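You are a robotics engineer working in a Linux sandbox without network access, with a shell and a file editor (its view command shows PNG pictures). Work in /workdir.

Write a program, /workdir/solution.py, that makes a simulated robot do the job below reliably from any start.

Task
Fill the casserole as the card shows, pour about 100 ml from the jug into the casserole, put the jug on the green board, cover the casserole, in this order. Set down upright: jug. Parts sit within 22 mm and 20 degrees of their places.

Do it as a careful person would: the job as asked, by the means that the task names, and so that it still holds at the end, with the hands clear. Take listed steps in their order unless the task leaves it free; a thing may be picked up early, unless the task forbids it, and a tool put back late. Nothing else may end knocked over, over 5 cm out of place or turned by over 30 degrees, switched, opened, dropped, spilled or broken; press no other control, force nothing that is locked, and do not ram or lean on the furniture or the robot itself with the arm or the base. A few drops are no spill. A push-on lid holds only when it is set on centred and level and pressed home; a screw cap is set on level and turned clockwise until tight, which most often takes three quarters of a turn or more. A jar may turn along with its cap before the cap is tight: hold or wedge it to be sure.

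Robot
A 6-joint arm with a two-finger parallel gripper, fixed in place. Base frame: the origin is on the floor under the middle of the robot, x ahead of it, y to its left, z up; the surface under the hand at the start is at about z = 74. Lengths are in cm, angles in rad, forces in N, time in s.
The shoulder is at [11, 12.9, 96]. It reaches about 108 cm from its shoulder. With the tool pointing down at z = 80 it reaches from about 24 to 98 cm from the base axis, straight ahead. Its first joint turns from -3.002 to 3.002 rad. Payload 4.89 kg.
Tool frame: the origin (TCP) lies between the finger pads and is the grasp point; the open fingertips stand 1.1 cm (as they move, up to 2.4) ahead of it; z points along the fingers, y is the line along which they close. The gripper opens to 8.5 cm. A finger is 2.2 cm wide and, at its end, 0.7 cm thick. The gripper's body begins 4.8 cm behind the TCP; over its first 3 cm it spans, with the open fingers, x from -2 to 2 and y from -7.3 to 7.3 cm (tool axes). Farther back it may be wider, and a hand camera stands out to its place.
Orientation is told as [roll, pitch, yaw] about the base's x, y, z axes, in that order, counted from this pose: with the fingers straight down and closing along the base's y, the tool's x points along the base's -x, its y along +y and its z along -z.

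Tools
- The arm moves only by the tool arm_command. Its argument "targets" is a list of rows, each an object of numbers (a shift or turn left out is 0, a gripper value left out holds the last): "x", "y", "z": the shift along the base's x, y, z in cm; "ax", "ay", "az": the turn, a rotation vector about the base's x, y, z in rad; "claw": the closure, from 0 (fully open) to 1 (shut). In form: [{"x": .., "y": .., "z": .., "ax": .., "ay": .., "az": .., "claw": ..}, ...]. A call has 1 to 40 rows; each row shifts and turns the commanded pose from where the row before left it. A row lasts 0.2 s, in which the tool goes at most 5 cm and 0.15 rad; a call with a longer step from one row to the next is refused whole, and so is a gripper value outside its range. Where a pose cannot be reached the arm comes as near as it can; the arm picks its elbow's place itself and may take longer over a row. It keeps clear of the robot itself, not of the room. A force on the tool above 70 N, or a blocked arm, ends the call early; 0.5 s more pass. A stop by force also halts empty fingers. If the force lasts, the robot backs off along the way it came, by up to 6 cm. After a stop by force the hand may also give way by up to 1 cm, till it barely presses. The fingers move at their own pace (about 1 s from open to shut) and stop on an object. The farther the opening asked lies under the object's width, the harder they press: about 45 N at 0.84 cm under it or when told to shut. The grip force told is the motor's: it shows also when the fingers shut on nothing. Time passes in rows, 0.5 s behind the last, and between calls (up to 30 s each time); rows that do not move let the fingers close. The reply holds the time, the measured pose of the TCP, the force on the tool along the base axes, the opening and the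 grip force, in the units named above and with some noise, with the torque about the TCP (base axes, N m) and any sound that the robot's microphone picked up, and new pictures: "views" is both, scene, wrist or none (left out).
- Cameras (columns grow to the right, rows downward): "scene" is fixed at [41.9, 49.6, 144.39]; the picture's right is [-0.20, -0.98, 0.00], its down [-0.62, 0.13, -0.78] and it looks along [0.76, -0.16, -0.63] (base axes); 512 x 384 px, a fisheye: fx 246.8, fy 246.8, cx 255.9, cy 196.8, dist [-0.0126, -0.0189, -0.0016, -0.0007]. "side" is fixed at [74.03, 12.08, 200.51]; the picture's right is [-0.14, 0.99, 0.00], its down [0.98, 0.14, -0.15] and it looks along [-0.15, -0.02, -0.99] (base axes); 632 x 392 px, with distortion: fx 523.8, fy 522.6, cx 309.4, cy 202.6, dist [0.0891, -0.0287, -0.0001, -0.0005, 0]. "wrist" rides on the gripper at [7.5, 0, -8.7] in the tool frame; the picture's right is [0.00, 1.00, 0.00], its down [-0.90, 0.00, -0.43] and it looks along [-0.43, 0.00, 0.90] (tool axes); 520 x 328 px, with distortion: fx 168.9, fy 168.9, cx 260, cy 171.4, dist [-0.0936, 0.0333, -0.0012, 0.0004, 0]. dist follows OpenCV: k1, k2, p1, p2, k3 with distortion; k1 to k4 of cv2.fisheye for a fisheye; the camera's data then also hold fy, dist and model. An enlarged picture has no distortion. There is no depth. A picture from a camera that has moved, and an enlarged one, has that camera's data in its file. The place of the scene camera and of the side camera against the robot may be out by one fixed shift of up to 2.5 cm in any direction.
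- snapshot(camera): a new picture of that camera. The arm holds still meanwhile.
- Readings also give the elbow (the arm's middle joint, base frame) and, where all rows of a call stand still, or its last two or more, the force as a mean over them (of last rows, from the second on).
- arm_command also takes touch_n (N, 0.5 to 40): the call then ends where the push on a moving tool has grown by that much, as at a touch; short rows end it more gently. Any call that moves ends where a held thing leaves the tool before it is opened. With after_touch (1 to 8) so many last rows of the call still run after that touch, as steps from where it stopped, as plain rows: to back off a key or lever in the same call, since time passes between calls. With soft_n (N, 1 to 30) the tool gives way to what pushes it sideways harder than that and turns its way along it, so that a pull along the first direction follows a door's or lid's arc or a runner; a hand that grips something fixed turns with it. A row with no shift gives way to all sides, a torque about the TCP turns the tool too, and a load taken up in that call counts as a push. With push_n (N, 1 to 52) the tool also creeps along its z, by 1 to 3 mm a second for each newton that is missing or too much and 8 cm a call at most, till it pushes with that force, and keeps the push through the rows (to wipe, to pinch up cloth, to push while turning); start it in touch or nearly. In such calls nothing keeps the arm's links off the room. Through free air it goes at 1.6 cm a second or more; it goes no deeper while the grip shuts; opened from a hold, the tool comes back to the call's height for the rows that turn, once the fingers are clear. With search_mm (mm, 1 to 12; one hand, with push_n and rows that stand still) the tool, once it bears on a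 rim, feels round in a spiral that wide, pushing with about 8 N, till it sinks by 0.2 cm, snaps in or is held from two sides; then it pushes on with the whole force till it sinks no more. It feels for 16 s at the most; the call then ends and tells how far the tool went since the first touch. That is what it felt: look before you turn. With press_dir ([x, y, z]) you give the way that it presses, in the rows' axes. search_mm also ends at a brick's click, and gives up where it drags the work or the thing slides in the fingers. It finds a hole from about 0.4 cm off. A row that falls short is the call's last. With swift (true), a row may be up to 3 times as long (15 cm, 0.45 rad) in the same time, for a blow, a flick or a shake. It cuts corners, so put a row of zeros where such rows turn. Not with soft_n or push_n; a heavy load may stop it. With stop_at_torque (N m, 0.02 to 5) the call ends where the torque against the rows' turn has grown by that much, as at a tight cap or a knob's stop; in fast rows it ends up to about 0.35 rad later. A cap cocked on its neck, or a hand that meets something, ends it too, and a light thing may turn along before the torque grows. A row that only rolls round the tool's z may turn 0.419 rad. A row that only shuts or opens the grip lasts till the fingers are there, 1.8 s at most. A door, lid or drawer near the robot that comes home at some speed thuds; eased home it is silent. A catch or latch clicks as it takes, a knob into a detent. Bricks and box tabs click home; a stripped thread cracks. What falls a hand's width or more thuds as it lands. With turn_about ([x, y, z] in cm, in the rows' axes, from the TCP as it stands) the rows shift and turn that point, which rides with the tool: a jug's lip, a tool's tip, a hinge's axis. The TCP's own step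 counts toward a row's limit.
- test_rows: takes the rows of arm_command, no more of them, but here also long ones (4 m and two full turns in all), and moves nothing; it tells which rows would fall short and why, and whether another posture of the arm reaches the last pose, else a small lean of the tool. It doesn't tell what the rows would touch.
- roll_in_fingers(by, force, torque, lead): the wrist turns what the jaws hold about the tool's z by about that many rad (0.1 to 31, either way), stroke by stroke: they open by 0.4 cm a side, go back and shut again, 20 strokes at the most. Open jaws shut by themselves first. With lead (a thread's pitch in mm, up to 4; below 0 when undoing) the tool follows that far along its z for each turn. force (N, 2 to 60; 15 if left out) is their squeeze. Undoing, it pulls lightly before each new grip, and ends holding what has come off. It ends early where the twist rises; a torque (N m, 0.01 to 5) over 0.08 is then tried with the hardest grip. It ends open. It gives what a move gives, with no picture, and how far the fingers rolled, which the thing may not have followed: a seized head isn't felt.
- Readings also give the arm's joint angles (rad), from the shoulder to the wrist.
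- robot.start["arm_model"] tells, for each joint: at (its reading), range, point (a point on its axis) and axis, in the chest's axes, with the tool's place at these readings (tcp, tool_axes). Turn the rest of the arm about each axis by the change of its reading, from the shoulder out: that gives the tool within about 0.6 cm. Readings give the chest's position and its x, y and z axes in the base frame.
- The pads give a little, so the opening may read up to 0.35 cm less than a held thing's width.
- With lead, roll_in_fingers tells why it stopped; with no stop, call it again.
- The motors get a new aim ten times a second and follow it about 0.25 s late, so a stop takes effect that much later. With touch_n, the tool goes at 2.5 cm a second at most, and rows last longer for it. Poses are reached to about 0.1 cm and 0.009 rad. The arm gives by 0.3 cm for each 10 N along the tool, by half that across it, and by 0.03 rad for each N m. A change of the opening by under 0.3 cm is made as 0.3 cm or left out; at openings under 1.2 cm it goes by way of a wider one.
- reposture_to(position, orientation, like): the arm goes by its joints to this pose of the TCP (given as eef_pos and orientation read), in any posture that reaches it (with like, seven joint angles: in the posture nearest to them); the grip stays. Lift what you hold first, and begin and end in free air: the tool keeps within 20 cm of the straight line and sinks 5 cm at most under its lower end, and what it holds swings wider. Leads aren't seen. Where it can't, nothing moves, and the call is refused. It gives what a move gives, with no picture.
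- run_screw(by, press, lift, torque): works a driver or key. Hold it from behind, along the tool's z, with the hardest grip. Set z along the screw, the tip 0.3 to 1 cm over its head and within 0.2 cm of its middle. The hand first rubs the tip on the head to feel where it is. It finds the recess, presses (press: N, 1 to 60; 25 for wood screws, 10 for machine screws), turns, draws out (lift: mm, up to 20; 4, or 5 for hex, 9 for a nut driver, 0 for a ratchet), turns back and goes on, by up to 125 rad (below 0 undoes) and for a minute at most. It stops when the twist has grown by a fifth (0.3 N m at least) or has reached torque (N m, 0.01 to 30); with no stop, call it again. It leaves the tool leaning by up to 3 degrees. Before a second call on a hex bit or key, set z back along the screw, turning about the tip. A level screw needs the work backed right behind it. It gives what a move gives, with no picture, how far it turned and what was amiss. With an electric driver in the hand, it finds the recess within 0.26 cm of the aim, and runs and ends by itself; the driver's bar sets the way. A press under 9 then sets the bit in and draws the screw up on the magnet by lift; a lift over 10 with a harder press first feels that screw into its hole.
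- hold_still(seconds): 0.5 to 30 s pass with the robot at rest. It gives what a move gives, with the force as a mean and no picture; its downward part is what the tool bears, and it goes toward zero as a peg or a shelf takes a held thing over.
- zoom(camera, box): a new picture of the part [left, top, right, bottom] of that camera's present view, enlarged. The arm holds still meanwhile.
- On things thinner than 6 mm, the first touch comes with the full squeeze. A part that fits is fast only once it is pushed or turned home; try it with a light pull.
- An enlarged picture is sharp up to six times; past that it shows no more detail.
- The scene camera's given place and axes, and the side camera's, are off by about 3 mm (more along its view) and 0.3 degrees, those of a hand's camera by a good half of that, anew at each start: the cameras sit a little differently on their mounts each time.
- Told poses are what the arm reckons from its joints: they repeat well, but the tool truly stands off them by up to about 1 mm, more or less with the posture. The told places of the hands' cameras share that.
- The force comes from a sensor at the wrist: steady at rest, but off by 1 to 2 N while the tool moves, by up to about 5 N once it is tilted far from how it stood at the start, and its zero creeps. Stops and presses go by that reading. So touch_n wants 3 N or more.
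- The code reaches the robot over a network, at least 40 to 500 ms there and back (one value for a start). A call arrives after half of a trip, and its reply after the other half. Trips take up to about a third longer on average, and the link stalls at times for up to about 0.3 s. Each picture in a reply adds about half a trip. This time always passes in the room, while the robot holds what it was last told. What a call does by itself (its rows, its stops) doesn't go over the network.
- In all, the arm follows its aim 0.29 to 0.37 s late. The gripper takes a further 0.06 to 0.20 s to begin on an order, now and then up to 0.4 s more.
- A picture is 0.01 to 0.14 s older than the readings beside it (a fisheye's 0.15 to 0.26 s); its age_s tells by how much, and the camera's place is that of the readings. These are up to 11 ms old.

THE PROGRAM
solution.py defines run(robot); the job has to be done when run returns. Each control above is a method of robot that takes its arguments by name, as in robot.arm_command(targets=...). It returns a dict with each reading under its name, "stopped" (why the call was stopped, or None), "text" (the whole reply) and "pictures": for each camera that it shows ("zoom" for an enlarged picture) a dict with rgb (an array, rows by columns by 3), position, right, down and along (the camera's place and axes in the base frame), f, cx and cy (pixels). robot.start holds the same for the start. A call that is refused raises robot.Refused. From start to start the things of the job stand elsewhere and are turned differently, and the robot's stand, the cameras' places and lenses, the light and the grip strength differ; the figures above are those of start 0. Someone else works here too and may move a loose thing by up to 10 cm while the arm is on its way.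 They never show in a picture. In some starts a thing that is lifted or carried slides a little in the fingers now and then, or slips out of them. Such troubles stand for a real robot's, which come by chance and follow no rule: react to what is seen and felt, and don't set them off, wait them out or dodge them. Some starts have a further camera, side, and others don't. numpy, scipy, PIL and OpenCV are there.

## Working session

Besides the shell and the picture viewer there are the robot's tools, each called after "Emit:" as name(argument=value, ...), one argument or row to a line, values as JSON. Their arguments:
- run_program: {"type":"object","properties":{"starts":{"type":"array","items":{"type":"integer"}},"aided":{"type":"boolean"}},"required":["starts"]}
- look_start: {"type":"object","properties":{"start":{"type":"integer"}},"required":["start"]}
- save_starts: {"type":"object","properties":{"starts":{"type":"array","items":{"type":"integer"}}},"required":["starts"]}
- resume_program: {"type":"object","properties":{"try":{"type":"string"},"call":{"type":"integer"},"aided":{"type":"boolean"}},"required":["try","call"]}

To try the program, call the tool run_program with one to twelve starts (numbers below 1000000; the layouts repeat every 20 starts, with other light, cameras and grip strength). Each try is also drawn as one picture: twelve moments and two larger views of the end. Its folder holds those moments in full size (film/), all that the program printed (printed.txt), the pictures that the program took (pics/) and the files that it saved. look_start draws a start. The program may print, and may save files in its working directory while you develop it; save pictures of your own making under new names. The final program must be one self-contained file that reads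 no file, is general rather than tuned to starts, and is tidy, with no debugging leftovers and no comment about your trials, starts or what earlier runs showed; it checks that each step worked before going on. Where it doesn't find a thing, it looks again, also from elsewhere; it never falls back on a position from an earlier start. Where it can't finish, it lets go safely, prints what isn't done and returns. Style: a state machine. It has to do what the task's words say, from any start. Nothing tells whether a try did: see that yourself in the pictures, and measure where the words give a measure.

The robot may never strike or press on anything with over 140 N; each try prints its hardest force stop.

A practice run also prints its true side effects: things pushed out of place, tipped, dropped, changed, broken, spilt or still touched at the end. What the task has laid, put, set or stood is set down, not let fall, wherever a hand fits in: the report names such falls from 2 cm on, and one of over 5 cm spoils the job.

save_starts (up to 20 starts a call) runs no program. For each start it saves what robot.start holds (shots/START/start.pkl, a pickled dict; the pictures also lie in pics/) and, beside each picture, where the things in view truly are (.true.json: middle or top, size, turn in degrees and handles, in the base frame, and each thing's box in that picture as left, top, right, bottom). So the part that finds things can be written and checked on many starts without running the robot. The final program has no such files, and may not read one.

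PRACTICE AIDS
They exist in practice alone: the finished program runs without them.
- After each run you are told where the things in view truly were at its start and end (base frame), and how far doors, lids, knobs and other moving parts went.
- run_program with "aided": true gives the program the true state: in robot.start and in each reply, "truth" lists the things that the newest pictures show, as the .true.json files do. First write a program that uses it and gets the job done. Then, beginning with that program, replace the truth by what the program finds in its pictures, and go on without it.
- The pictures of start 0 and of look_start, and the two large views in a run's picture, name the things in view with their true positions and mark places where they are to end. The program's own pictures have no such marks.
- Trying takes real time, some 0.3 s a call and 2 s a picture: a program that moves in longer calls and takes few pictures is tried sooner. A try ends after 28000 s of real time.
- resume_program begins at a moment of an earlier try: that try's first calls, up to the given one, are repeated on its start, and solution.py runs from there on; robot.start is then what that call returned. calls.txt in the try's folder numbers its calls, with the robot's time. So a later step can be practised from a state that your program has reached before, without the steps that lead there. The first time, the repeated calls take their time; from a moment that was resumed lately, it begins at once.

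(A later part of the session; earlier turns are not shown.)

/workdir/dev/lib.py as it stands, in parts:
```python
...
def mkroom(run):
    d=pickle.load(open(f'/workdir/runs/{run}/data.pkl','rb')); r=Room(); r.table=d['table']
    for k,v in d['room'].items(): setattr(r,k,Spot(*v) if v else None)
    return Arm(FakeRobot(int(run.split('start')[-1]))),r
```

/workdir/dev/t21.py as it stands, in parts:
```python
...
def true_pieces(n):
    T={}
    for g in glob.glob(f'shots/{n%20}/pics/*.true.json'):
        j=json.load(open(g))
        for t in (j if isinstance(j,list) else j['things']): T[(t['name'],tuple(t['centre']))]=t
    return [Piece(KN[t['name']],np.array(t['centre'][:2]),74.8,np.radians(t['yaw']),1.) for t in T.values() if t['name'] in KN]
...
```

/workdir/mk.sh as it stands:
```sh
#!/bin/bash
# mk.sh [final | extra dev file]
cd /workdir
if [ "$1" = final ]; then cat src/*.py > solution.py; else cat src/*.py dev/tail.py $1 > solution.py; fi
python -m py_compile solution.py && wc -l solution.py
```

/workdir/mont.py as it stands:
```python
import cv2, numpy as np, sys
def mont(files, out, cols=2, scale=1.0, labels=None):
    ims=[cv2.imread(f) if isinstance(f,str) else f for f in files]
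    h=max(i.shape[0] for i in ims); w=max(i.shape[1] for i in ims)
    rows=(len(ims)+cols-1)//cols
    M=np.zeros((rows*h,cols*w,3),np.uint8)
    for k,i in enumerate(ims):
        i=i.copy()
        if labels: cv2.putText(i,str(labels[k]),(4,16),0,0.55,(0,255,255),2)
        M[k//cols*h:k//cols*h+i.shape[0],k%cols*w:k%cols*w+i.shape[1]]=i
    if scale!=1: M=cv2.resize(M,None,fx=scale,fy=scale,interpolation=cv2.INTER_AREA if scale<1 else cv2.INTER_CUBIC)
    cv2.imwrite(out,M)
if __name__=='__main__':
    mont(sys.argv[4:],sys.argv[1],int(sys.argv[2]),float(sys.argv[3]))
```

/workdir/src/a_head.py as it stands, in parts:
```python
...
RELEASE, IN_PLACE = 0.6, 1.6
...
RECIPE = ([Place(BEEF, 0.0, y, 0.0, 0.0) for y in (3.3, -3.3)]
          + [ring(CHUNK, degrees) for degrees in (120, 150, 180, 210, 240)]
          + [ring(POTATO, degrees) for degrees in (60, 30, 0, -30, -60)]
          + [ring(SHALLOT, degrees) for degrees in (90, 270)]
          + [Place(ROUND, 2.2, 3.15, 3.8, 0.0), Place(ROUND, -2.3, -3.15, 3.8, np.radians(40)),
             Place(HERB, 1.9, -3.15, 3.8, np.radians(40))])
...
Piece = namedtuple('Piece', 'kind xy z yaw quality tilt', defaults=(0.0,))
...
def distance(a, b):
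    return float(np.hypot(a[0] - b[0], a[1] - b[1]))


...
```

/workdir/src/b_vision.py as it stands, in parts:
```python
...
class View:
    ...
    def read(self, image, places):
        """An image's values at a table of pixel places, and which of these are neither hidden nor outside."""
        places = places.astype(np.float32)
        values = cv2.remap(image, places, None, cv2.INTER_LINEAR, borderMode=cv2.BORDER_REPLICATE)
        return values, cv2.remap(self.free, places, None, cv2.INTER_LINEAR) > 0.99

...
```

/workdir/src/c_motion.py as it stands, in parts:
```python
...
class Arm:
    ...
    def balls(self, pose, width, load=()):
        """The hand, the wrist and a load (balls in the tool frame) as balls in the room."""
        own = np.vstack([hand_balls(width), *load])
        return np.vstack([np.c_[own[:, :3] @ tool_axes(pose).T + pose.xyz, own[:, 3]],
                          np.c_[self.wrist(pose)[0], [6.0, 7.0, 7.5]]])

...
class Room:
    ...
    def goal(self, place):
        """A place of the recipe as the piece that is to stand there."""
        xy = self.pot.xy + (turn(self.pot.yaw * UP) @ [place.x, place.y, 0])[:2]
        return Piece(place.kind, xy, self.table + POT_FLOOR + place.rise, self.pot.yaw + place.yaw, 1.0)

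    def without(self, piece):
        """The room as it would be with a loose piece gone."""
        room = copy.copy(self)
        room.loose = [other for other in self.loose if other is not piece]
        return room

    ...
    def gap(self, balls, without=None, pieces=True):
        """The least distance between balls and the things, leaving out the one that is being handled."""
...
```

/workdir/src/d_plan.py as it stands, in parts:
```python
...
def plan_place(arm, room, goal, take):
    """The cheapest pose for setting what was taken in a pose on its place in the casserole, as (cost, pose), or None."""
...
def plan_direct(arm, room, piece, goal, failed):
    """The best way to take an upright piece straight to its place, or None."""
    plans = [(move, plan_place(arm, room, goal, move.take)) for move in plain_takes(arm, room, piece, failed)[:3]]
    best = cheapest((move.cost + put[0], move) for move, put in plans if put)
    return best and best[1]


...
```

```bash
cd /workdir && sed -n 381,700p src/e_job.py; cat dev/t26.py dev/t21.py
```

```text
            self.counted = False
            raise Disturbed(f'something is in the way of {name_of(place)}')
        self.release_piece()
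        room.filled.append(place)
        return self.check_piece

    def set_aside(self):
        """Put the piece down on the board, and roll it there if the swing of the hand has not set it upright."""
        arm, move = self.arm, self.move
        self.attempt('set the pieces aside', 40)
        self.travel(self.aloft(move.put))
        self.keep_hold()
        self.lower_piece(move.put)
        if move.drag:
            pressed = shifted(arm.pose, -0.45 * UP)
            arm.move(pressed, shifted(pressed, move.drag * heading(pressed.yaw)), step=0.3)
        self.release_piece()
        self.counted = False
        return self.decide

    def check_piece(self):
        room = self.room
        view = self.arm.look(circle(room.pot.xy, room.table + 2, 12))
        if not self.in_place(view, room.filled[-1]):
            self.look_into_casserole()
        return self.decide

    def inspect_filling(self):
        self.attempt('get the filling right', 5)
        self.room.loose = []
        self.look_into_casserole()
        if not self.missing():
            self.survey_board()
            self.inspected = True
        return self.decide

    # ------------------------------------------------------------ pouring

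    def search_jug_and_lid(self):
        arm, room = self.arm, self.room
        for view in self.lookouts((-15, -8), (0, -18), (-30, -12), (25, -12)):
            for xy in spot_lid(view, room.table):
                lid = room.lid or fit_lid(arm.look(circle(xy, room.table + 2, 17)), xy, room.table)
                room.lid = lid if lid.quality > 0.7 else None
            taken = [(room.pot.xy, POT_OUTER + 2)] + ([(room.lid.xy, LID_OUTER + 2)] if room.lid else [])
            for xy in spot_jug(view, room.table, taken):
                jug = room.jug or fit_wine(arm.look(circle(xy, room.table + 4, 10)), xy, room.table)
                room.jug = jug if jug.quality > 0.6 and not room.on_card(jug.xy) else None
            if room.jug and room.lid:
                break
        return self.decide

    def measure_jug(self, aside=0.0):
        """Take the jug's place and the direction of its handle from above. Tells whether it was there."""
        arm, room = self.arm, self.room
        xy, z = room.jug.xy, room.ground(BEEF, room.jug.xy)
        self.look_from(xy, 27, 0, -0.2, arm.azimuth(xy) + aside)
        view = arm.look(circle(xy, z + 8, 8))
        jug = fit_jug(view, fit_jug(view, xy, z, 2.5).xy, z)
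        room.jug = jug if jug.quality > 0.6 else None
        return bool(room.jug)

    def take_jug(self):
        arm, room = self.arm, self.room
        tries = self.attempt('find and take the jug', 14)
        if not room.jug or not self.measure_jug(0.5 * (tries % 3 - 1) * (tries > 2)):
            return self.search_jug_and_lid
        jug = room.jug
        take = plan_jug_grasp(arm, room, jug.xy, jug.z, [jug.yaw + np.pi], np.radians([45, 37, 29, 20]))
        if not take:
            raise Unfinished('there is no room to take the jug')
        self.travel(self.aloft(backed_off(take, 9)))
        for length in (9, 6, 3, 0):
            pose = backed_off(take, length)
            if length == 9:
                arm.move(pose, step=2.5)
            elif arm.feel(pose, step=0.5) and np.linalg.norm(arm.pose.xyz - pose.xyz) > 0.5:
                self.leave_jug()
                raise Disturbed('the fingers met something on the way to the jug')
            view = arm.look(np.vstack([circle(jug.xy, jug.z + rise, 5) for rise in (-1, JUG_HEIGHT + 1)]))
            seen = fit_wine(view, jug.xy, jug.z)
            if seen.quality < 0.45 or distance(seen.xy, jug.xy) > 1:
                self.leave_jug()
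                raise Disturbed('the jug is no longer where it was')
            self.levels.append(wine_level(view, jug.xy, jug.z, 0.5)[1])
        arm.grip(2 * JUG_OUTER - 1.2)
        if not arm.holds() or abs(arm.width - 2 * JUG_OUTER) > 0.5:
            self.leave_jug()
            raise Disturbed('the fingers did not close on the jug')
        self.held, self.taken, self.sag, room.jug = 'jug', take, 0.0, None
        arm.move(self.aloft(take), step=3, gently=True)
        self.keep_hold()
        return self.decide

    def leave_jug(self):
        self.arm.grip(self.arm.opening)
        self.held = None
        self.arm.move(backed_off(self.arm.pose, 9), step=2)

    def left_ml(self):
        return np.median([ml for ml in self.levels if ml is not None])

    def read_held_jug(self):
        """Take the wine's level and how far the jug has slid."""
        arm = self.arm
        foot = arm.pose.xyz[2] - JUG_GRIP
        view = arm.look(np.vstack([circle(arm.pose.xyz, foot + rise, 4) for rise in (-3, JUG_HEIGHT)]))
        seen, ml = wine_level(view, arm.pose.xyz[:2], foot - self.sag, 1.8)
        self.sag = foot - seen
        self.levels.append(ml)

    def gauge_wine(self):
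        """From well above the casserole: see that it is still there and how much wine is left to pour."""
        arm, room = self.arm, self.room
        tries = self.attempt('pour the wine', 12)
        upright = plan_pour(arm, room, self.taken, self.sag)
        if not upright:
            raise Unfinished('there is no room to pour')
        over = upright._replace(xyz=at(room.pot.xy, room.table + POT_HEIGHT))
        lookouts = [shifted(over, rise * UP - back * heading(over.yaw))
                    for rise in (19, 16, 13) for back in np.roll([10, 13, 16, 7], -tries)]
        self.travel(next(filter(self.clear, lookouts), upright))
        self.keep_hold()
        self.read_held_jug()
        pot = track_pot(arm.overview(), room.pot)
        if not pot or distance(pot.xy, room.pot.xy) > 1.5:
            room.pot = pot or room.pot
            return self.gauge_wine
        clear = [ml for ml in self.levels if ml is not None]
        if not clear or len(self.levels) < 4 and (len(clear) < 2 or np.ptp(clear) > 7):
            return self.gauge_wine
        self.first_ml = self.first_ml or self.left_ml()
        self.poured = self.first_ml - self.left_ml() > POUR_ML - 6 or self.tilt >= MOST_TILT
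        return self.put_jug if self.poured else self.pour

    def pour(self):
        """Tilt the jug as far as leaves the right amount in it, and bring it back."""
        arm, room = self.arm, self.room
        upright = plan_pour(arm, room, self.taken, self.sag)
        left, aim = self.left_ml(), max(self.first_ml - POUR_ML, 0)
        lag = left - jug_holds(self.tilt) if self.tilt else 5.0
        start, most = max(tilt_for(left) - 0.12, 0), tilt_for(aim - lag)

        def tilts(first, last, step):
            count = int(abs(last - first) / step) + 2
            return [pouring(room, upright, self.sag, tilt) for tilt in np.linspace(first, last, count)]

        self.travel(pouring(room, upright, self.sag, 0))
        stopped = arm.follow(tilts(0, start, 0.06) + tilts(start, most, 0.018), rest=6)
        self.tilt, self.levels = (upright.pitch - arm.pose.pitch, []) if stopped else (most, [aim])
        stopped = arm.follow(tilts(self.tilt, 0, 0.08), rest=3) or stopped
        if stopped:
            raise Disturbed(f'the pour was cut short ({stopped})')
        self.keep_hold()
        return self.gauge_wine

    def put_jug(self):
        arm, room = self.arm, self.room
        self.attempt('put the jug on the board', 6)
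        put = plan_jug_grasp(arm, room, room.board.xy, room.board.z, np.radians(np.arange(0, 360, 15)), [self.taken.pitch])
        if not put:
            raise Unfinished('there is no room to put the jug on the board')
        lookouts = [shifted(put, 20 * UP - back * heading(put.yaw)) for back in (18, 14, 10, 5)]
        self.travel(next(filter(self.clear, lookouts), self.aloft(put)))
        self.keep_hold()
        board = track_board(arm.overview(), room.board)
        if board and distance(board.xy, room.board.xy) > 2.0:
            room.board = board
            return self.put_jug
        self.travel(self.aloft(put))
        self.read_held_jug()
        arm.move(shifted(put, (max(self.sag, 0) + 1.5) * UP), step=3, gently=True)
        if not arm.feel(shifted(put, -1.5 * UP)):
            raise Disturbed('the jug did not touch down')
        room.jug = Spot(room.board.xy, room.board.z, put.yaw + np.pi, 1.0)
        self.leave_jug()
        return self.check_jug

    def check_jug(self):
        """The jug is to stand upright in the middle of the board."""
        arm, room = self.arm, self.room
        xy, z = room.jug.xy, room.jug.z
        jug = fit_wine(arm.look(np.vstack([circle(xy, z + rise, 5) for rise in (-1, JUG_HEIGHT + 1)])), xy, z)
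        self.survey_board()
        self.jug_put = jug.quality > 0.45 and distance(jug.xy, room.board.xy) < 1.8
        return self.decide

    # ------------------------------------------------------------ covering

    def take_lid(self):
        arm, room = self.arm, self.room
        self.attempt('find and take the lid', 12)
        if not room.lid:
            return self.search_jug_and_lid
        self.look_from(room.lid.xy, room.lid.z - room.table + 29, 4)
        lid = fit_lid(arm.look(circle(room.lid.xy, room.lid.z + 2, 16)), room.lid.xy, room.lid.z)
        room.lid = lid if lid.quality > 0.7 else None
        if not room.lid:
            return self.search_jug_and_lid
        takes = (knob_pose(lid, arm.azimuth(lid.xy), lean) for lean in LEANS + (0.75,))
        take = next((take for take in takes if arm.reaches(take, shifted(take, 13 * UP))), None)
        if not take:
            raise Unfinished('the lid is out of reach')
        arm.move(shifted(take, 6 * UP), width=2 * KNOB_RADIUS + 2.5)
        for rise in (6, 2.5, 0):
            if rise < 6 and arm.feel(shifted(take, rise * UP), step=0.4) and arm.pose.xyz[2] > take.xyz[2] + rise + 0.5:
                raise Disturbed('the fingers met something over the knob')
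            seen = fit_lid(arm.overview(), lid.xy, lid.z)
            if seen.quality < 0.5 or distance(seen.xy, lid.xy) > 0.7:
                raise Disturbed('the lid is no longer where it was')
        arm.grip(2 * KNOB_RADIUS - 1.2)
        if not arm.holds() or abs(arm.width - 2 * KNOB_RADIUS) > 0.7:
            raise Disturbed('the fingers did not close on the knob')
        self.held, self.taken, room.lid = 'lid', take, None
        arm.move(self.aloft(take), step=3, gently=True)
        self.keep_hold()
        return self.cover

    def cover(self):
        arm, room = self.arm, self.room
        tries = self.attempt('put the lid on', 8)
        seat = Spot(room.pot.xy, room.table + POT_HEIGHT - LID_SKIRT, 0.0, 1.0)
        put = knob_pose(seat, arm.azimuth(seat.xy), self.taken.pitch)
        self.travel(shifted(put, (7 + 2 * tries) * UP))
        self.keep_hold()
        pot = track_pot(arm.overview(), room.pot)
        if not pot or distance(pot.xy, room.pot.xy) > 1.0:
            room.pot = pot or room.pot
            return self.cover
        arm.move(shifted(put, 2.5 * UP), step=2.5, gently=True)
        arm.feel(shifted(put, -1.5 * UP), force=5)
        if arm.pose.xyz[2] > put.xyz[2] + 0.25:
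            arm.press(10, search_mm=9)
        arm.grip(2 * KNOB_RADIUS + 2.5)
        self.held, room.lid = None, seat
        arm.move(shifted(put, 6 * UP), step=2.5)
        return self.check_lid

    def check_lid(self):
        arm, room = self.arm, self.room
        self.look_from(room.pot.xy, 40, 8)
        lid = fit_lid(arm.look(circle(room.pot.xy, room.lid.z, 19)), room.lid.xy, room.lid.z)
        self.covered = lid.quality > 0.7 and distance(lid.xy, room.pot.xy) < 0.7
        return self.decide

    def finish(self):
        print(f'Done: filled, {self.first_ml - self.left_ml():.0f} ml poured, the jug on the board, the lid on.')

    # ------------------------------------------------------------ when things go wrong

    def recover(self):
        arm, room = self.arm, self.room
        self.attempt('go on after so many upsets', 50)
        if self.held and not arm.holds():
            below = Spot(arm.pose.xyz[:2], room.table, 0.0, 0.0)
            if self.held == 'jug':
                room.jug = below
            elif self.held == 'lid':
                room.lid = below._replace(z=room.table + (POT_HEIGHT - LID_SKIRT) * room.in_pot(below.xy))
            self.held = None
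        if not self.held:
            arm.grip(arm.width + 0.8)
            self.counted = False
        arm.move(self.aloft(arm.pose), step=2.5)
        return self.decide

    def give_up(self, reason):
        """Put back what is held, take the hand clear and tell what is not done."""
        arm = self.arm
        steps = {'filling the casserole': self.inspected, 'pouring the wine': self.poured,
                 'putting the jug on the board': self.jug_put, 'covering the casserole': self.covered}
        print(f'Stopped: {reason}. Not done: {", ".join(step for step, done in steps.items() if not done)}.')
        try:
            if self.held and arm.holds():
                self.travel(shifted(self.taken, 4 * UP))
                arm.feel(shifted(self.taken, -1.0 * UP), step=0.3)
            arm.grip(arm.width + 1.5)
            self.held = None
            arm.move(self.aloft(backed_off(arm.pose, 6)), step=2.5)
        except (Disturbed, self.arm.robot.Refused) as upset:
            print(f'The hand may not be clear: {upset}.')


def run(robot):
    job = Job(robot)
    state = job.decide
    try:
        while state:
            try:
                state = state()
            except Disturbed as upset:
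                print(f'Trying again: {upset}.')
                state = job.recover
    except (Unfinished, robot.Refused) as reason:
        job.give_up(reason)
exec(open('/workdir/dev/lib.py').read())
for run,kind,xy,nf,pot in (('023_start26',CHUNK,(65.19,6.57),5,(70.2,15.5,-89)),('023_start31',ROUND,(74.2,19.66),2,(64,19.6,-93)),('023_start32',POTATO,(60.76,-41.45),10,(70.5,-42.7,-138)),('023_start33',POTATO,(59.57,16.18),10,(69.2,18.7,-89))):
    arm,room=mkroom(run); room.pot=Spot(np.array(pot[:2]),74,np.radians(pot[2]),1); room.filled=RECIPE[:nf]
    p=Piece(kind,np.array(xy),74.55,1.,1); room.loose=[p]; t=time.time()
    m=plan_detour(arm,room,p,[])
    print(run,m and (round(m.cost,2),m.take.xyz,np.degrees(m.take[1:]),m.gape,room.gap(arm.balls(m.take,m.gape),p)),'radial',np.degrees(bearing(p.xy-room.pot.xy)),time.time()-t)
    n=[]
    for a in range(0,360,15):
        p=Piece(kind,room.pot.xy+(11.6-kind.half[1])*heading(np.radians(a))[:2],74.55,1.,1); room.filled=RECIPE[:2]
        ms=stray_takes(arm,room,p,[]); n.append(round(ms[0].cost,1) if ms else None)
    print(*n)
    room.filled=[]
    for i,pl in enumerate(RECIPE):
        r=plan_place(arm,room,room.goal(pl),Pose(UP,0.)); print('%.1f'%r[0] if r else None,end=' '); room.filled.append(pl)
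    print()
exec(open('dev/lib.py').read())
def true_pieces(n):
    T={}
    for g in glob.glob(f'shots/{n%20}/pics/*.true.json'):
        j=json.load(open(g))
        for t in (j if isinstance(j,list) else j['things']): T[(t['name'],tuple(t['centre']))]=t
    return [Piece(KN[t['name']],np.array(t['centre'][:2]),74.8,np.radians(t['yaw']),1.) for t in T.values() if t['name'] in KN]
if __name__=='__main__':
  for run in ['013_start0','009_start1','009_start2','009_start3']+[f'010_start{k}' for k in range(4,12)]:
    arm,room=mkroom(run); room.jug=room.lid=None; room.loose=true_pieces(int(run.split('start')[-1])); t0=time.time(); out=[]
    for p in room.loose:
        pl=next(q for q in RECIPE if q.kind is p.kind); m=plan_direct(arm,room,p,room.goal(pl),[])
        out.append((m.cost,m.take.pitch,m.take.roll) if m else (99,0,0))
    ahead=max(((at(p.xy-room.card.xy,0))@turn(room.card.yaw*UP))[0] for p in room.loose)
    o=np.array(out); print(run,'ahead %.1f'%ahead,'cost',np.sort(o[:,0])[-4:],'pitch',o[:,1].min().round(2),o[:,1].max().round(2),'roll',np.abs(o[:,2]).max().round(2),'%.1fs'%(time.time()-t0))
```

```bash
cd /workdir && ./mk.sh && cat dev/lib.py && ls runs | tr '\n' ' ' && cat dev/x_drop2.py dev/tail.py
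```

```text
1878 solution.py
import sys,pickle,json,glob,time; sys.path[:0]=['/workdir']
from mont import mont
exec(''.join(open(f).read() for f in sorted(glob.glob('/workdir/src/*.py'))))
np.set_printoptions(precision=2,suppress=True,linewidth=200)
def load(f):
    c=json.load(open(f[:-4]+'.json')); c['rgb']=cv2.imread(f)[...,::-1].copy()
    for k in ('position','right','down','along'): c[k]=np.array(c[k])
    return c
AX=np.array([[0,1,0],[-.9026,0,-.4304],[-.4304,0,.9026]]).T
def mkview(p,grey,w=8.5):
    R=np.array([p['right'],p['down'],p['along']]).T@AX.T
    return View(p,grey,p['position']-R@[7.5,0,-8.8],R,w)
def tablegrey(p,xy):
    v=mkview(p,[1,1,1]); pl=Plan(v,xy,74,24,0.5); m=pl.seen&(pl.apart(xy)>19)&(pl.apart((0,0))<np.hypot(*xy))
    return np.median(pl.draw(p['rgb'])[m],0)+4.
def over(v,bodies,im=None,s=1):
    if im is None:
        im=v.camera['rgb'][...,::-1].copy(); im[v.free==0]//=2; im[v.free==0,0]=120
    for b in bodies:
        h=cv2.convexHull(np.round(pixels(v.camera,b)*16).astype(np.int32)); cv2.polylines(im,[h],True,(0,0,255),1,cv2.LINE_AA,4)
    return im
KN={'seared beef joint':BEEF,'carrot chunk':CHUNK,'potato half':POTATO,'peeled shallot':SHALLOT,'carrot round':ROUND}
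def views(run):
    d=pickle.load(open(f'/workdir/runs/{run}/data.pkl','rb'))
    return d,[View(e['pic'],e['grey'],e['xyz'],e['axes'],e['width']) for e in d['log']]
def sheet(run,idx,out='v/a.png',cols=3,scale=1):
    d=pickle.load(open(f'/workdir/runs/{run}/data.pkl','rb'))['log']
    mont([cv2.resize(d[i]['pic']['rgb'][...,::-1],None,fx=(f:=min(520/d[i]['pic']['rgb'].shape[1],400/d[i]['pic']['rgb'].shape[0])),fy=f) for i in idx],out,cols,scale,labels=['%d %s'%(i,d[i]['by']) for i in idx])
    return d
class FakeRobot:
    def __init__(s,n): s.start=pickle.load(open(f'/workdir/shots/{n%20}/start.pkl','rb'))
def mkroom(run):
    d=pickle.load(open(f'/workdir/runs/{run}/data.pkl','rb')); r=Room(); r.table=d['table']
    for k,v in d['room'].items(): setattr(r,k,Spot(*v) if v else None)
    return Arm(FakeRobot(int(run.split('start')[-1]))),r
002_start4 003_start0 004_start0 004_start1 004_start2 004_start3 004_start4 004_start5 004_start6 004_start7 004_start8 004_start9 005_start0 006_start0 007_start0 007_start8 008_start1 008_start2 008_start7 009_start0 009_start1 009_start2 009_start3 010_start10 010_start11 010_start4 010_start5 010_start6 010_start7 010_start8 010_start9 011_start4 012_start3 013_start0 014_start0 015_start0 016_start11 016_start12 016_start13 016_start14 017_start15 017_start16 017_start17 017_start18 017_start19 017_start3 017_start4 017_start5 018_start19 018_start3 018_start4 019_start20 019_start21 019_start22 019_start25 019_start27 019_start28 020_start21 020_start23 020_start37 021_start20 021_start25 022_start20 023_start26 023_start29 023_start30 023_start31 023_start32 023_start33 import random as _rnd
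def DEV(job):
    arm, room = job.arm, job.room
    rng = _rnd.Random(int(abs(arm.pose.xyz[0]) * 1000) + SEED)
    follow = arm.follow; n = [0]
    def f(poses, width=None, rest=1, **o):
        if _S["state"] == "place_piece" and isinstance(job.held, Kind) and not o and n[0] < MOST and len(poses) > 2 and rng.random() < RATE.get(job.held.name, 0.2) and poses[-1].xyz[2] > 87 and not job.move.put:
            k = rng.randint(max(2, len(poses) // 2), len(poses)) if _S['state'] == 'take_piece' else rng.randint(len(poses) - 2, len(poses) if OVERPOT else max(1, len(poses) // 2))
            n[0] += 1
            w = arm.asked
            follow(poses[:k - 1] or poses[:1], None, 0)
            follow(poses[k - 1:k] * 2, w + 1.6, 1); arm.grip(w)
            _say('FORCED DROP', job.held, arm.pose); print('drop', job.held.name, arm.pose.xyz.round(0))
            return 'forced'
        return follow(poses, width, rest, **o)
    arm.follow = f
    job.take_jug = lambda: None
SEED, MOST, OVERPOT = 1, 2, True
RATE = {'beef joint': 0.15, 'carrot chunk': 0.15, 'potato half': 0.25, 'shallot': 0.4, 'carrot round': 0.3, 'herb bundle': 0.4}
RATE = {'beef joint': 0.0, 'carrot chunk': 0.15, 'potato half': 0.2, 'shallot': 0.4, 'carrot round': 0.3, 'herb bundle': 0.4}
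_DEV0 = DEV
def DEV(job):
    _DEV0(job)
    take = job.take_piece; done = []
    def take_piece():
        st = take()
        if job.held is BEEF and not done:
            done.append(1); job.move = plan_topple(job.arm, job.room, job.move); _say('TOPPLE', job.move)
        return st
    job.take_piece = take_piece


# ======== development tail
import pickle as _pk, sys as _sys, time as _time, traceback as _tb
np.set_printoptions(precision=2, suppress=True, linewidth=200)
_LOG, _S, _F = [], dict(t=0.0, truth=None, job=None, n=0), open('log.txt', 'w')
def _f(x):
    if isinstance(x, Piece): return '%s%s z%.2f y%.0f q%.2f%s' % (x.kind.name, np.array(x.xy), x.z, np.degrees(x.yaw), x.quality, ' T%.0f' % np.degrees(x.tilt) if x.tilt else '')
    if isinstance(x, Spot): return '%s z%.2f y%s q%.2f' % (np.array(x.xy), x.z, None if x.yaw is None else round(np.degrees(x.yaw)), x.quality)
    if isinstance(x, Pose): return '%s y%.0f p%.0f r%.0f' % (x.xyz, *np.degrees(x[1:]))
    if isinstance(x, (list, tuple)): return '[' + ', '.join(map(_f, x)) + ']'
    if isinstance(x, float): return '%.2f' % x
    if isinstance(x, Kind): return x.name
    return str(x)
def _say(*a):
    print('%6.1f' % _S['t'], *[_f(x) for x in a], file=_F, flush=True)
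def _wrapfn(name):
    f = globals()[name]
    def g(*a, **k):
        r = f(*a, **k)
        if _sys._getframe(1).f_code.co_name not in ('find_pieces', '<listcomp>', 'track_pot') or name in ('find_pieces', 'plan_detour'): _say('    ', name, '->', r)
        return r
    globals()[name] = g
for _n in ('spot_pot fit_pot find_card find_board fit_piece find_pieces spot_lid fit_lid spot_jug fit_wine fit_jug wine_level track_pot track_board fit_tumbled plan_detour').split():
    if _n in globals(): _wrapfn(_n)
_note, _view = Arm.note, Arm.view
def _note2(self, r):
    s = _note(self, r); _S['t'] = r['t']; _S['n'] += 1
    _say('  #', self.pose, 'w%.2f/%.2f %.1fN' % (self.width, getattr(self, 'asked', 0), self.squeeze), self.force, s or '', *[(k, r[k]) for k in r if 'sound' in k or 'hear' in k or 'micro' in k])
    return s
def _view2(self, p):
    _LOG.append(dict(pic=dict(p, position=p['position'] + self.axes @ self.trim), xyz=self.pose.xyz, axes=self.axes, width=self.width, grey=self.grey, state=_S.get('state'), t=_S['t'], truth=_S['truth'], by=_sys._getframe(2).f_code.co_name))
    _say('   pic', len(_LOG) - 1, _LOG[-1]['by'])
    return _view(self, p)
Arm.note, Arm.view = _note2, _view2
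class _Spy:
    def __init__(s, r): s._r = r
    def __getattr__(s, k):
        v = getattr(s._r, k)
        if k in ('zoom', 'snapshot'):
            def g(**kw):
                r = v(**kw); _S['truth'] = r.get('truth'); return r
            return g
        return v
def run(robot):
    job = Job(_Spy(robot)); state = job.decide
    if 'DEV' in globals(): state = DEV(job) or state
    try:
        while state:
            try:
                _S['state'] = state.__name__; _say('STATE', state.__name__)
                state = state()
            except Disturbed as upset:
                print('%.0f again: %s' % (_S['t'], upset)); _say('DISTURBED', upset)
                state = job.recover
    except (Unfinished, robot.Refused) as reason:
        _say('GIVEUP', reason); job.give_up(reason)
    except Exception:
        _say(_tb.format_exc()); print(_tb.format_exc()[-400:])
    finally:
        r = job.room
        _pk.dump(dict(log=_LOG, room={k: (tuple(v) if v else None) for k, v in vars(r).items() if k in ('pot', 'card', 'board', 'jug', 'lid')}, table=r.table, trim=job.arm.trim), open('data.pkl', 'wb'))
```

```bash
cd /workdir && cat > dev/t27.py <<'E'
exec(open('/workdir/dev/t21.py').read().split("if __name__")[0])
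runs=['013_start0','009_start1','009_start2','018_start3','018_start4','017_start5']+[f'010_start{k}' for k in range(6,11)]+[f'016_start{k}' for k in range(11,15)]+[f'017_start{k}' for k in range(15,19)]+['018_start19']
for run in runs:
    arm,room=mkroom(run); room.jug=room.lid=None; room.loose=true_pieces(int(run.split('start')[-1])); room.filled=[]
    out=[]
    for pl in RECIPE:
        ps=[p for p in room.loose if p.kind is pl.kind] or [Piece(pl.kind,room.board.xy,74.8,0.,1.)]
        ms=[plan_direct(arm,room,p,room.goal(pl),[]) for p in ps]
        ms=[m for m in ms if m]
        if not ms: out.append('None'); room.filled.append(pl); continue
        m=min(ms,key=lambda m:m.cost-0.05*distance(m.piece.xy,arm.base))
        r=plan_place(arm,room,room.goal(pl),m.take)
        put=r[1]; g=room.gap(arm.balls(put,2*pl.kind.half[1]+RELEASE),pieces=False)
        out.append('%.1f/%.1f'%(r[0],g)); room.filled.append(pl); room.loose=room.without(m.piece).loose
    print(run[4:],*out)
E
python dev/t27.py
```

```text
start0 0.1/2.8 1.8/2.8 0.0/1.0 0.7/0.3 0.7/1.0 0.6/1.0 0.6/1.0 0.1/0.9 1.9/0.9 1.9/0.9 1.9/0.9 1.9/0.9 1.5/0.9 1.5/0.9 0.5/4.3 0.5/4.3 0.8/4.6
start1 0.1/2.8 1.8/2.8 0.1/1.0 0.7/1.0 0.6/1.0 0.6/1.0 0.6/1.0 0.1/0.9 1.9/0.9 1.9/0.9 1.9/0.9 1.9/0.9 1.5/0.9 1.5/0.9 0.5/5.5 0.5/5.4 0.8/4.6
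start2 0.1/2.9 1.8/2.8 0.0/1.0 0.7/0.3 0.7/1.0 0.5/1.4 0.6/1.0 0.1/0.9 1.3/0.6 1.9/0.9 1.9/0.9 1.9/0.9 1.5/0.9 1.5/0.9 0.3/4.7 0.5/4.3 0.8/4.6
start3 0.1/2.8 1.7/2.8 0.0/1.0 0.6/1.0 0.7/1.0 0.6/1.0 0.6/1.0 0.1/0.9 1.9/0.9 1.9/0.9 1.9/0.9 1.9/0.9 1.5/0.9 1.5/0.9 0.5/4.3 0.5/4.3 0.8/4.6
start4 0.1/2.8 1.7/2.8 0.1/1.0 0.6/1.0 0.7/1.0 0.6/1.0 0.6/1.0 0.1/0.9 1.9/0.9 1.9/0.9 1.9/0.9 1.9/0.9 1.5/0.9 1.5/0.9 0.5/4.3 0.5/4.3 0.8/4.6
start5 0.1/2.8 1.8/2.1 0.0/1.0 0.6/1.0 0.7/1.0 0.6/1.0 0.6/1.0 0.1/0.9 1.9/0.9 1.9/0.9 1.9/0.9 1.9/0.9 1.5/0.9 1.5/0.9 0.3/4.7 0.5/4.3 0.8/4.6
start6 0.1/2.8 1.8/2.8 0.0/1.0 0.6/1.0 0.7/1.0 0.6/1.0 0.6/1.0 0.1/0.9 1.9/0.9 1.9/0.9 1.9/0.9 1.9/0.9 1.5/0.9 1.5/0.9 0.5/4.3 0.5/4.3 0.8/4.6
start7 0.1/2.8 1.8/2.8 0.1/1.0 0.6/1.0 0.7/1.0 0.6/1.0 0.6/1.0 0.1/0.9 1.9/0.9 1.9/0.9 1.9/0.9 1.9/0.9 1.5/0.9 1.5/0.9 0.5/4.3 0.5/4.3 0.8/4.6
start8 0.1/2.8 1.8/2.8 0.1/1.0 0.6/1.0 0.6/1.0 0.6/1.0 0.6/1.0 0.1/0.9 1.9/0.9 1.9/0.9 1.9/0.9 1.9/0.9 1.5/0.9 1.5/0.9 0.5/4.3 0.5/4.3 0.8/4.6
start9 0.1/2.8 1.8/2.8 0.1/1.0 0.6/1.0 0.7/1.0 0.6/1.0 0.6/1.0 0.1/0.9 1.9/0.9 1.9/0.9 1.9/0.9 1.9/0.9 1.5/0.9 1.5/0.9 0.5/4.3 0.5/4.3 0.8/4.6
start10 0.1/2.8 1.7/2.8 0.0/1.0 0.6/1.0 0.7/1.0 0.6/1.0 0.6/1.0 0.1/0.9 1.9/0.9 1.9/0.9 1.9/0.9 1.9/0.9 1.5/0.9 1.5/0.9 0.5/4.3 0.5/4.3 0.8/4.6
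start11 0.1/2.8 1.7/2.8 0.0/1.0 0.6/1.0 0.7/1.0 0.6/1.0 0.6/1.0 0.1/0.9 1.9/0.9 1.9/0.9 1.9/0.9 1.9/0.9 1.5/0.9 1.5/0.9 0.5/4.3 0.5/4.3 0.8/4.6
start12 0.1/2.8 1.8/2.8 0.0/1.0 0.6/1.0 0.7/1.0 0.6/1.0 0.6/1.0 0.1/0.9 1.9/0.9 1.9/0.9 1.9/0.9 1.9/0.9 1.5/0.9 1.5/0.9 0.5/4.3 0.5/4.3 0.8/4.6
start13 0.1/2.8 1.7/2.8 0.0/1.0 0.6/1.0 0.7/1.0 0.6/1.0 0.6/1.0 0.1/0.9 1.9/0.9 1.9/0.9 1.9/0.9 1.9/0.9 1.5/0.9 1.5/0.9 0.5/4.3 0.5/4.3 0.8/4.6
start14 0.1/2.8 1.8/2.8 0.0/1.3 0.6/1.0 0.7/1.0 0.6/1.0 1.2/1.4 0.1/0.9 1.9/0.9 1.9/0.9 1.9/0.9 1.9/0.9 1.5/0.9 1.5/0.9 0.5/4.3 0.5/4.3 0.8/4.6
start15 0.1/2.8 1.7/2.8 0.0/1.0 0.6/1.0 0.7/1.0 0.6/1.0 0.6/1.0 0.1/0.9 1.9/0.9 1.9/0.9 1.9/0.9 1.9/0.9 1.5/0.9 1.5/0.9 0.5/4.3 0.5/4.3 0.8/4.6
start16 0.1/2.8 1.8/2.8 0.0/1.0 0.6/1.0 0.7/1.0 0.6/1.0 0.6/1.0 0.1/0.9 1.9/0.9 1.9/0.9 1.9/0.9 1.9/0.9 1.5/0.9 1.5/0.9 0.5/4.3 0.5/4.3 0.8/4.6
start17 0.1/2.8 1.8/2.8 0.0/1.0 0.6/1.0 0.7/1.0 0.6/1.0 0.6/1.0 0.1/0.9 1.9/0.9 1.9/0.9 1.9/0.9 1.9/0.9 1.5/0.9 1.5/0.9 0.5/4.3 0.5/4.3 0.8/4.6
start18 0.1/2.8 1.7/2.8 0.1/1.0 0.6/1.0 0.7/1.0 0.6/1.0 0.6/1.0 0.1/0.9 1.9/0.9 1.9/0.9 1.9/0.9 1.9/0.9 1.5/0.9 1.5/0.9 0.5/5.5 0.5/4.3 0.8/4.6
start19 0.1/2.8 1.8/2.8 0.0/1.0 0.6/1.0 0.7/1.0 0.6/1.0 0.6/1.0 0.1/0.9 1.9/0.9 1.9/0.9 1.9/0.9 1.9/0.9 1.5/0.9 1.5/0.9 0.5/5.5 0.5/4.3 0.8/4.6
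```

Emit:
run_program(
  starts=[40,41,42,46,47,48],
  aided=true,
)

```text
start 40: the program ran to its end; ended at 672 s after 303 calls; force stops 0; side effects: none; picture: runs/024_start40/film.png
truly, at the start (base frame, cm): casserole middle [69.1, 12.6, 78.3], turned -93.0 degrees; seared beef joint middle [66.6, -20.4, 76.7], turned 19.0 degrees; seared beef joint middle [79.1, -16.9, 76.7], turned 13.0 degrees; carrot chunk middle [70.7, -47.0, 76.2], turned 73.0 degrees; carrot chunk middle [76.9, -45.2, 76.2], turned 19.0 degrees; carrot chunk middle [83.1, -43.5, 76.2], turned 159.0 degrees; carrot chunk middle [89.2, -41.8, 76.2], turned 68.0 degrees; carrot chunk middle [69.0, -40.9, 76.2], turned 61.0 degrees; potato half middle [67.4, -34.8, 76.0], turned 107.0 degrees; potato half middle [73.5, -33.1, 76.0], turned -163.0 degrees; potato half middle [79.7, -31.4, 76.0], turned 131.0 degrees; potato half middle [85.9, -29.7, 76.0], turned 52.0 degrees; potato half middle [87.5, -35.7, 76.0], turned 122.0 degrees; peeled shallot middle [75.2, -39.2, 76.4], turned 22.0 degrees; peeled shallot middle [81.4, -37.5, 76.4], turned 103.0 degrees; carrot round middle [65.6, -28.4, 75.4], turned 129.0 degrees
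truly, at the end (base frame, cm): casserole middle [69.1, 12.6, 78.3], turned -93.0 degrees; seared beef joint middle [65.8, 12.7, 76.4], turned 87.0 degrees; seared beef joint middle [72.5, 12.3, 76.4], turned 87.0 degrees; carrot chunk middle [65.2, 20.7, 75.9], turned 45.0 degrees; carrot chunk middle [73.9, 19.9, 75.9], turned 108.0 degrees; carrot chunk middle [77.0, 16.6, 75.9], turned -144.0 degrees; carrot chunk middle [69.7, 21.5, 75.9], turned 2.0 degrees; carrot chunk middle [61.6, 17.5, 75.9], turned 61.0 degrees; potato half middle [61.1, 8.4, 75.8], turned -154.0 degrees; potato half middle [64.3, 4.8, 75.8], turned -120.0 degrees; potato half middle [68.9, 3.8, 75.8], turned 86.0 degrees; potato half middle [73.3, 4.7, 75.8], turned -61.0 degrees; potato half middle [76.7, 7.7, 75.8], turned 144.0 degrees; peeled shallot middle [60.1, 13.0, 76.2], turned 48.0 degrees; peeled shallot middle [77.9, 12.1, 76.2], turned 131.0 degrees; carrot round middle [66.1, 15.0, 78.9], turned 145.0 degrees
Done: filled, 101 ml poured, the jug on the board, the lid on.

start 41: the program ran to its end; ended at 726 s after 317 calls; force stops 0; side effects: none; picture: runs/024_start41/film.png
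truly, at the start (base frame, cm): casserole middle [62.4, 13.7, 78.3], turned -81.0 degrees; seared beef joint middle [41.8, -12.7, 76.7], turned -8.0 degrees; seared beef joint middle [54.5, -15.4, 76.7], turned -14.0 degrees; carrot chunk middle [33.4, -38.3, 76.2], turned 45.0 degrees; carrot chunk middle [39.7, -39.6, 76.2], turned -8.0 degrees; carrot chunk middle [45.9, -40.8, 76.2], turned 132.0 degrees; carrot chunk middle [52.2, -42.1, 76.2], turned 41.0 degrees; carrot chunk middle [34.7, -32.1, 76.2], turned 34.0 degrees; potato half middle [35.9, -25.9, 76.0], turned 80.0 degrees; potato half middle [42.2, -27.2, 76.0], turned 170.0 degrees; potato half middle [48.5, -28.5, 76.0], turned 104.0 degrees; potato half middle [54.7, -29.8, 76.0], turned 24.0 degrees; potato half middle [53.5, -36.0, 76.0], turned 95.0 degrees; peeled shallot middle [40.9, -33.4, 76.4], turned -5.0 degrees; peeled shallot middle [47.2, -34.7, 76.4], turned 76.0 degrees; carrot round middle [37.3, -19.4, 75.4], turned 102.0 degrees
truly, at the end (base frame, cm): casserole middle [62.4, 13.7, 78.3], turned -81.0 degrees; seared beef joint middle [59.3, 13.3, 76.4], turned -81.0 degrees; seared beef joint middle [65.8, 14.6, 76.4], turned -81.0 degrees; carrot chunk middle [56.7, 20.7, 75.9], turned 50.0 degrees; carrot chunk middle [61.0, 22.7, 75.9], turned -39.0 degrees; carrot chunk middle [65.6, 21.9, 75.9], turned -113.0 degrees; carrot chunk middle [69.2, 19.2, 75.9], turned 122.0 degrees; carrot chunk middle [54.0, 16.9, 75.9], turned 60.0 degrees; potato half middle [55.6, 7.9, 75.8], turned -138.0 degrees; potato half middle [59.3, 5.0, 75.8], turned -114.0 degrees; potato half middle [64.2, 5.1, 75.8], turned 98.0 degrees; potato half middle [68.1, 7.2, 75.8], turned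 -48.0 degrees; potato half middle [70.8, 10.6, 75.8], turned 163.0 degrees; peeled shallot middle [53.5, 12.1, 76.2], turned 48.0 degrees; peeled shallot middle [71.1, 15.1, 76.2], turned 125.0 degrees; carrot round middle [58.9, 15.5, 78.9], turned 107.0 degrees
548 again: the arm did not get there (stopped in row 3: the held thing left the tool; the commanded pose is now the measured one)
Done: filled, 100 ml poured, the jug on the board, the lid on.

start 42: the program ran to its end; ended at 777 s after 318 calls; force stops 0; side effects: none; picture: runs/024_start42/film.png
truly, at the start (base frame, cm): casserole middle [66.0, -45.1, 78.3], turned -134.0 degrees; seared beef joint middle [23.8, -88.5, 76.7], turned 110.0 degrees; seared beef joint middle [20.1, -76.0, 76.7], turned 104.0 degrees; carrot chunk middle [50.3, -83.9, 76.2], turned 163.0 degrees; carrot chunk middle [48.5, -77.7, 76.2], turned 110.0 degrees; carrot chunk middle [46.7, -71.6, 76.2], turned -110.0 degrees; carrot chunk middle [44.9, -65.5, 76.2], turned 159.0 degrees; carrot chunk middle [44.3, -85.7, 76.2], turned 152.0 degrees; potato half middle [38.2, -87.4, 76.0], turned -162.0 degrees; potato half middle [36.4, -81.3, 76.0], turned -72.0 degrees; potato half middle [34.6, -75.2, 76.0], turned -138.0 degrees; potato half middle [32.8, -69.0, 76.0], turned 142.0 degrees; potato half middle [38.8, -67.2, 76.0], turned -147.0 degrees; peeled shallot middle [42.4, -79.5, 76.4], turned 113.0 degrees; peeled shallot middle [40.6, -73.4, 76.4], turned -166.0 degrees; carrot round middle [31.8, -89.3, 75.4], turned -140.0 degrees
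truly, at the end (base frame, cm): casserole middle [66.0, -45.1, 78.3], turned -134.0 degrees; seared beef joint middle [68.7, -47.2, 76.4], turned 44.0 degrees; seared beef joint middle [63.7, -42.8, 76.4], turned 46.0 degrees; carrot chunk middle [74.7, -47.3, 75.9], turned -148.0 degrees; carrot chunk middle [72.4, -38.8, 75.9], turned 99.0 degrees; carrot chunk middle [74.6, -42.8, 75.9], turned -35.0 degrees; carrot chunk middle [63.7, -36.5, 75.9], turned 143.0 degrees; carrot chunk middle [68.3, -36.4, 75.9], turned 113.0 degrees; potato half middle [64.0, -53.8, 75.8], turned -102.0 degrees; potato half middle [68.3, -53.7, 75.8], turned -73.0 degrees; potato half middle [60.0, -51.5, 75.8], turned -133.0 degrees; potato half middle [57.4, -47.7, 75.8], turned -167.0 degrees; potato half middle [57.5, -43.0, 75.8], turned 168.0 degrees; peeled shallot middle [72.2, -51.3, 76.2], turned 134.0 degrees; peeled shallot middle [59.6, -38.8, 76.2], turned -147.0 degrees; carrot round middle [66.7, -48.9, 78.9], turned -116.0 degrees
120 again: the fingers met something over the carrot chunk
Done: filled, 100 ml poured, the jug on the board, the lid on.

start 46: the program ran to its end; ended at 703 s after 320 calls; force stops 0; side effects: none; picture: runs/024_start46/film.png
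truly, at the start (base frame, cm): casserole middle [70.2, 15.5, 78.3], turned -89.0 degrees; seared beef joint middle [60.3, -38.6, 76.7], turned 175.0 degrees; seared beef joint middle [47.4, -36.9, 76.7], turned 170.0 degrees; carrot chunk middle [66.9, -12.6, 76.2], turned -131.0 degrees; carrot chunk middle [60.6, -11.7, 76.2], turned 176.0 degrees; carrot chunk middle [54.3, -10.9, 76.2], turned -45.0 degrees; carrot chunk middle [47.9, -10.0, 76.2], turned -135.0 degrees; carrot chunk middle [66.1, -18.8, 76.2], turned -142.0 degrees; potato half middle [65.2, -25.1, 76.0], turned -97.0 degrees; potato half middle [58.9, -24.2, 76.0], turned -6.0 degrees; potato half middle [52.5, -23.3, 76.0], turned -72.0 degrees; potato half middle [46.2, -22.5, 76.0], turned -152.0 degrees; potato half middle [47.1, -16.2, 76.0], turned -81.0 degrees; peeled shallot middle [59.7, -18.0, 76.4], turned 179.0 degrees; peeled shallot middle [53.4, -17.1, 76.4], turned -101.0 degrees; carrot round middle [64.3, -31.7, 75.4], turned -74.0 degrees
truly, at the end (base frame, cm): casserole middle [70.2, 15.5, 78.3], turned -89.0 degrees; seared beef joint middle [73.5, 15.3, 76.4], turned -91.0 degrees; seared beef joint middle [66.9, 15.4, 76.4], turned -89.0 degrees; carrot chunk middle [77.8, 20.1, 75.9], turned -89.0 degrees; carrot chunk middle [70.2, 24.3, 75.9], turned -81.0 degrees; carrot chunk middle [65.6, 23.2, 75.9], turned -91.0 degrees; carrot chunk middle [62.3, 20.0, 75.9], turned -151.0 degrees; carrot chunk middle [74.5, 23.2, 75.9], turned -64.0 degrees; potato half middle [78.0, 11.1, 75.8], turned -25.0 degrees; potato half middle [74.9, 7.9, 75.8], turned -59.0 degrees; potato half middle [70.6, 6.7, 75.8], turned -85.0 degrees; potato half middle [66.0,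 7.5, 75.8], turned -120.0 degrees; potato half middle [62.4, 10.7, 75.8], turned 36.0 degrees; peeled shallot middle [79.0, 15.6, 76.2], turned -163.0 degrees; peeled shallot middle [61.3, 15.4, 76.2], turned -79.0 degrees; carrot round middle [73.4, 13.4, 78.9], turned -49.0 degrees
51 again: the arm did not get there (stopped in row 5: the held thing left the tool; the commanded pose is now the measured one)
Done: filled, 99 ml poured, the jug on the board, the lid on.

start 47: the program ran to its end; ended at 716 s after 323 calls; force stops 0; side effects: none; picture: runs/024_start47/film.png
truly, at the start (base frame, cm): casserole middle [69.7, 15.0, 78.3], turned -88.0 degrees; seared beef joint middle [52.6, -20.9, 76.7], turned 25.0 degrees; seared beef joint middle [64.7, -16.0, 76.7], turned 20.0 degrees; carrot chunk middle [59.8, -46.8, 76.2], turned 79.0 degrees; carrot chunk middle [65.7, -44.4, 76.2], turned 26.0 degrees; carrot chunk middle [71.6, -42.0, 76.2], turned 165.0 degrees; carrot chunk middle [77.6, -39.6, 76.2], turned 75.0 degrees; carrot chunk middle [57.4, -40.9, 76.2], turned 67.0 degrees; potato half middle [55.0, -35.1, 76.0], turned 113.0 degrees; potato half middle [61.0, -32.7, 76.0], turned -156.0 degrees; potato half middle [66.9, -30.3, 76.0], turned 138.0 degrees; potato half middle [72.8, -27.9, 76.0], turned 58.0 degrees; potato half middle [75.2, -33.7, 76.0], turned 129.0 degrees; peeled shallot middle [63.3, -38.5, 76.4], turned 29.0 degrees; peeled shallot middle [69.3, -36.1, 76.4], turned 109.0 degrees; carrot round middle [52.5, -28.9, 75.4], turned 135.0 degrees
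truly, at the end (base frame, cm): casserole middle [69.7, 15.0, 78.3], turned -88.0 degrees; seared beef joint middle [66.3, 14.8, 76.4], turned 91.0 degrees; seared beef joint middle [73.0, 15.0, 76.4], turned 92.0 degrees; carrot chunk middle [64.8, 22.5, 75.9], turned 63.0 degrees; carrot chunk middle [69.3, 23.9, 75.9], turned 0.0 degrees; carrot chunk middle [73.7, 22.7, 75.9], turned -100.0 degrees; carrot chunk middle [77.2, 19.8, 75.9], turned 135.0 degrees; carrot chunk middle [61.6, 19.2, 75.9], turned 76.0 degrees; potato half middle [62.0, 10.1, 75.8], turned -149.0 degrees; potato half middle [65.5, 7.0, 75.8], turned -122.0 degrees; potato half middle [70.2, 6.1, 75.8], turned 88.0 degrees; potato half middle [74.6, 7.5, 75.8], turned -57.0 degrees; potato half middle [77.5, 10.8, 75.8], turned 149.0 degrees; peeled shallot middle [60.6, 14.6, 76.2], turned 65.0 degrees; peeled shallot middle [78.4, 15.3, 76.2], turned 141.0 degrees; carrot round middle [66.4, 17.1, 78.9], turned 164.0 degrees
176 again: the fingers closed on no carrot chunk
Done: filled, 96 ml poured, the jug on the board, the lid on.

start 48: the program ran to its end; ended at 684 s after 309 calls; force stops 0; side effects: none; picture: runs/024_start48/film.png
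truly, at the start (base frame, cm): casserole middle [62.4, -50.6, 78.3], turned -137.0 degrees; seared beef joint middle [21.1, -53.9, 76.7], turned -15.0 degrees; seared beef joint middle [33.5, -57.9, 76.7], turned -20.0 degrees; carrot chunk middle [10.0, -78.4, 76.2], turned 39.0 degrees; carrot chunk middle [16.0, -80.4, 76.2], turned -14.0 degrees; carrot chunk middle [22.1, -82.3, 76.2], turned 125.0 degrees; carrot chunk middle [28.2, -84.3, 76.2], turned 35.0 degrees; carrot chunk middle [11.9, -72.4, 76.2], turned 28.0 degrees; potato half middle [13.8, -66.4, 76.0], turned 73.0 degrees; potato half middle [19.9, -68.4, 76.0], turned 164.0 degrees; potato half middle [26.0, -70.3, 76.0], turned 98.0 degrees; potato half middle [32.1, -72.3, 76.0], turned 18.0 degrees; potato half middle [30.2, -78.3, 76.0], turned 89.0 degrees; peeled shallot middle [18.0, -74.4, 76.4], turned -11.0 degrees; peeled shallot middle [24.1, -76.3, 76.4], turned 69.0 degrees; carrot round middle [15.9, -60.0, 75.4], turned 96.0 degrees
truly, at the end (base frame, cm): casserole middle [62.4, -50.6, 78.3], turned -137.0 degrees; seared beef joint middle [60.1, -48.1, 76.4], turned 42.0 degrees; seared beef joint middle [64.6, -53.0, 76.4], turned 42.0 degrees; carrot chunk middle [65.0, -42.0, 75.9], turned 19.0 degrees; carrot chunk middle [68.8, -44.5, 75.9], turned -69.0 degrees; carrot chunk middle [71.1, -48.5, 75.9], turned -143.0 degrees; carrot chunk middle [70.9, -53.1, 75.9], turned 93.0 degrees; carrot chunk middle [60.4, -41.9, 75.9], turned 35.0 degrees; potato half middle [53.9, -47.9, 75.8], turned 154.0 degrees; potato half middle [53.6, -52.7, 75.8], turned -166.0 degrees; potato half middle [59.8, -59.2, 75.8], turned 64.0 degrees; potato half middle [55.9, -56.7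, 75.8], turned 44.0 degrees; potato half middle [64.4, -59.3, 75.8], turned 94.0 degrees; peeled shallot middle [56.2, -43.9, 76.2], turned 23.0 degrees; peeled shallot middle [68.4, -57.0, 76.2], turned 96.0 degrees; carrot round middle [61.9, -46.7, 78.9], turned 123.0 degrees
Done: filled, 99 ml poured, the jug on the board, the lid on.
```

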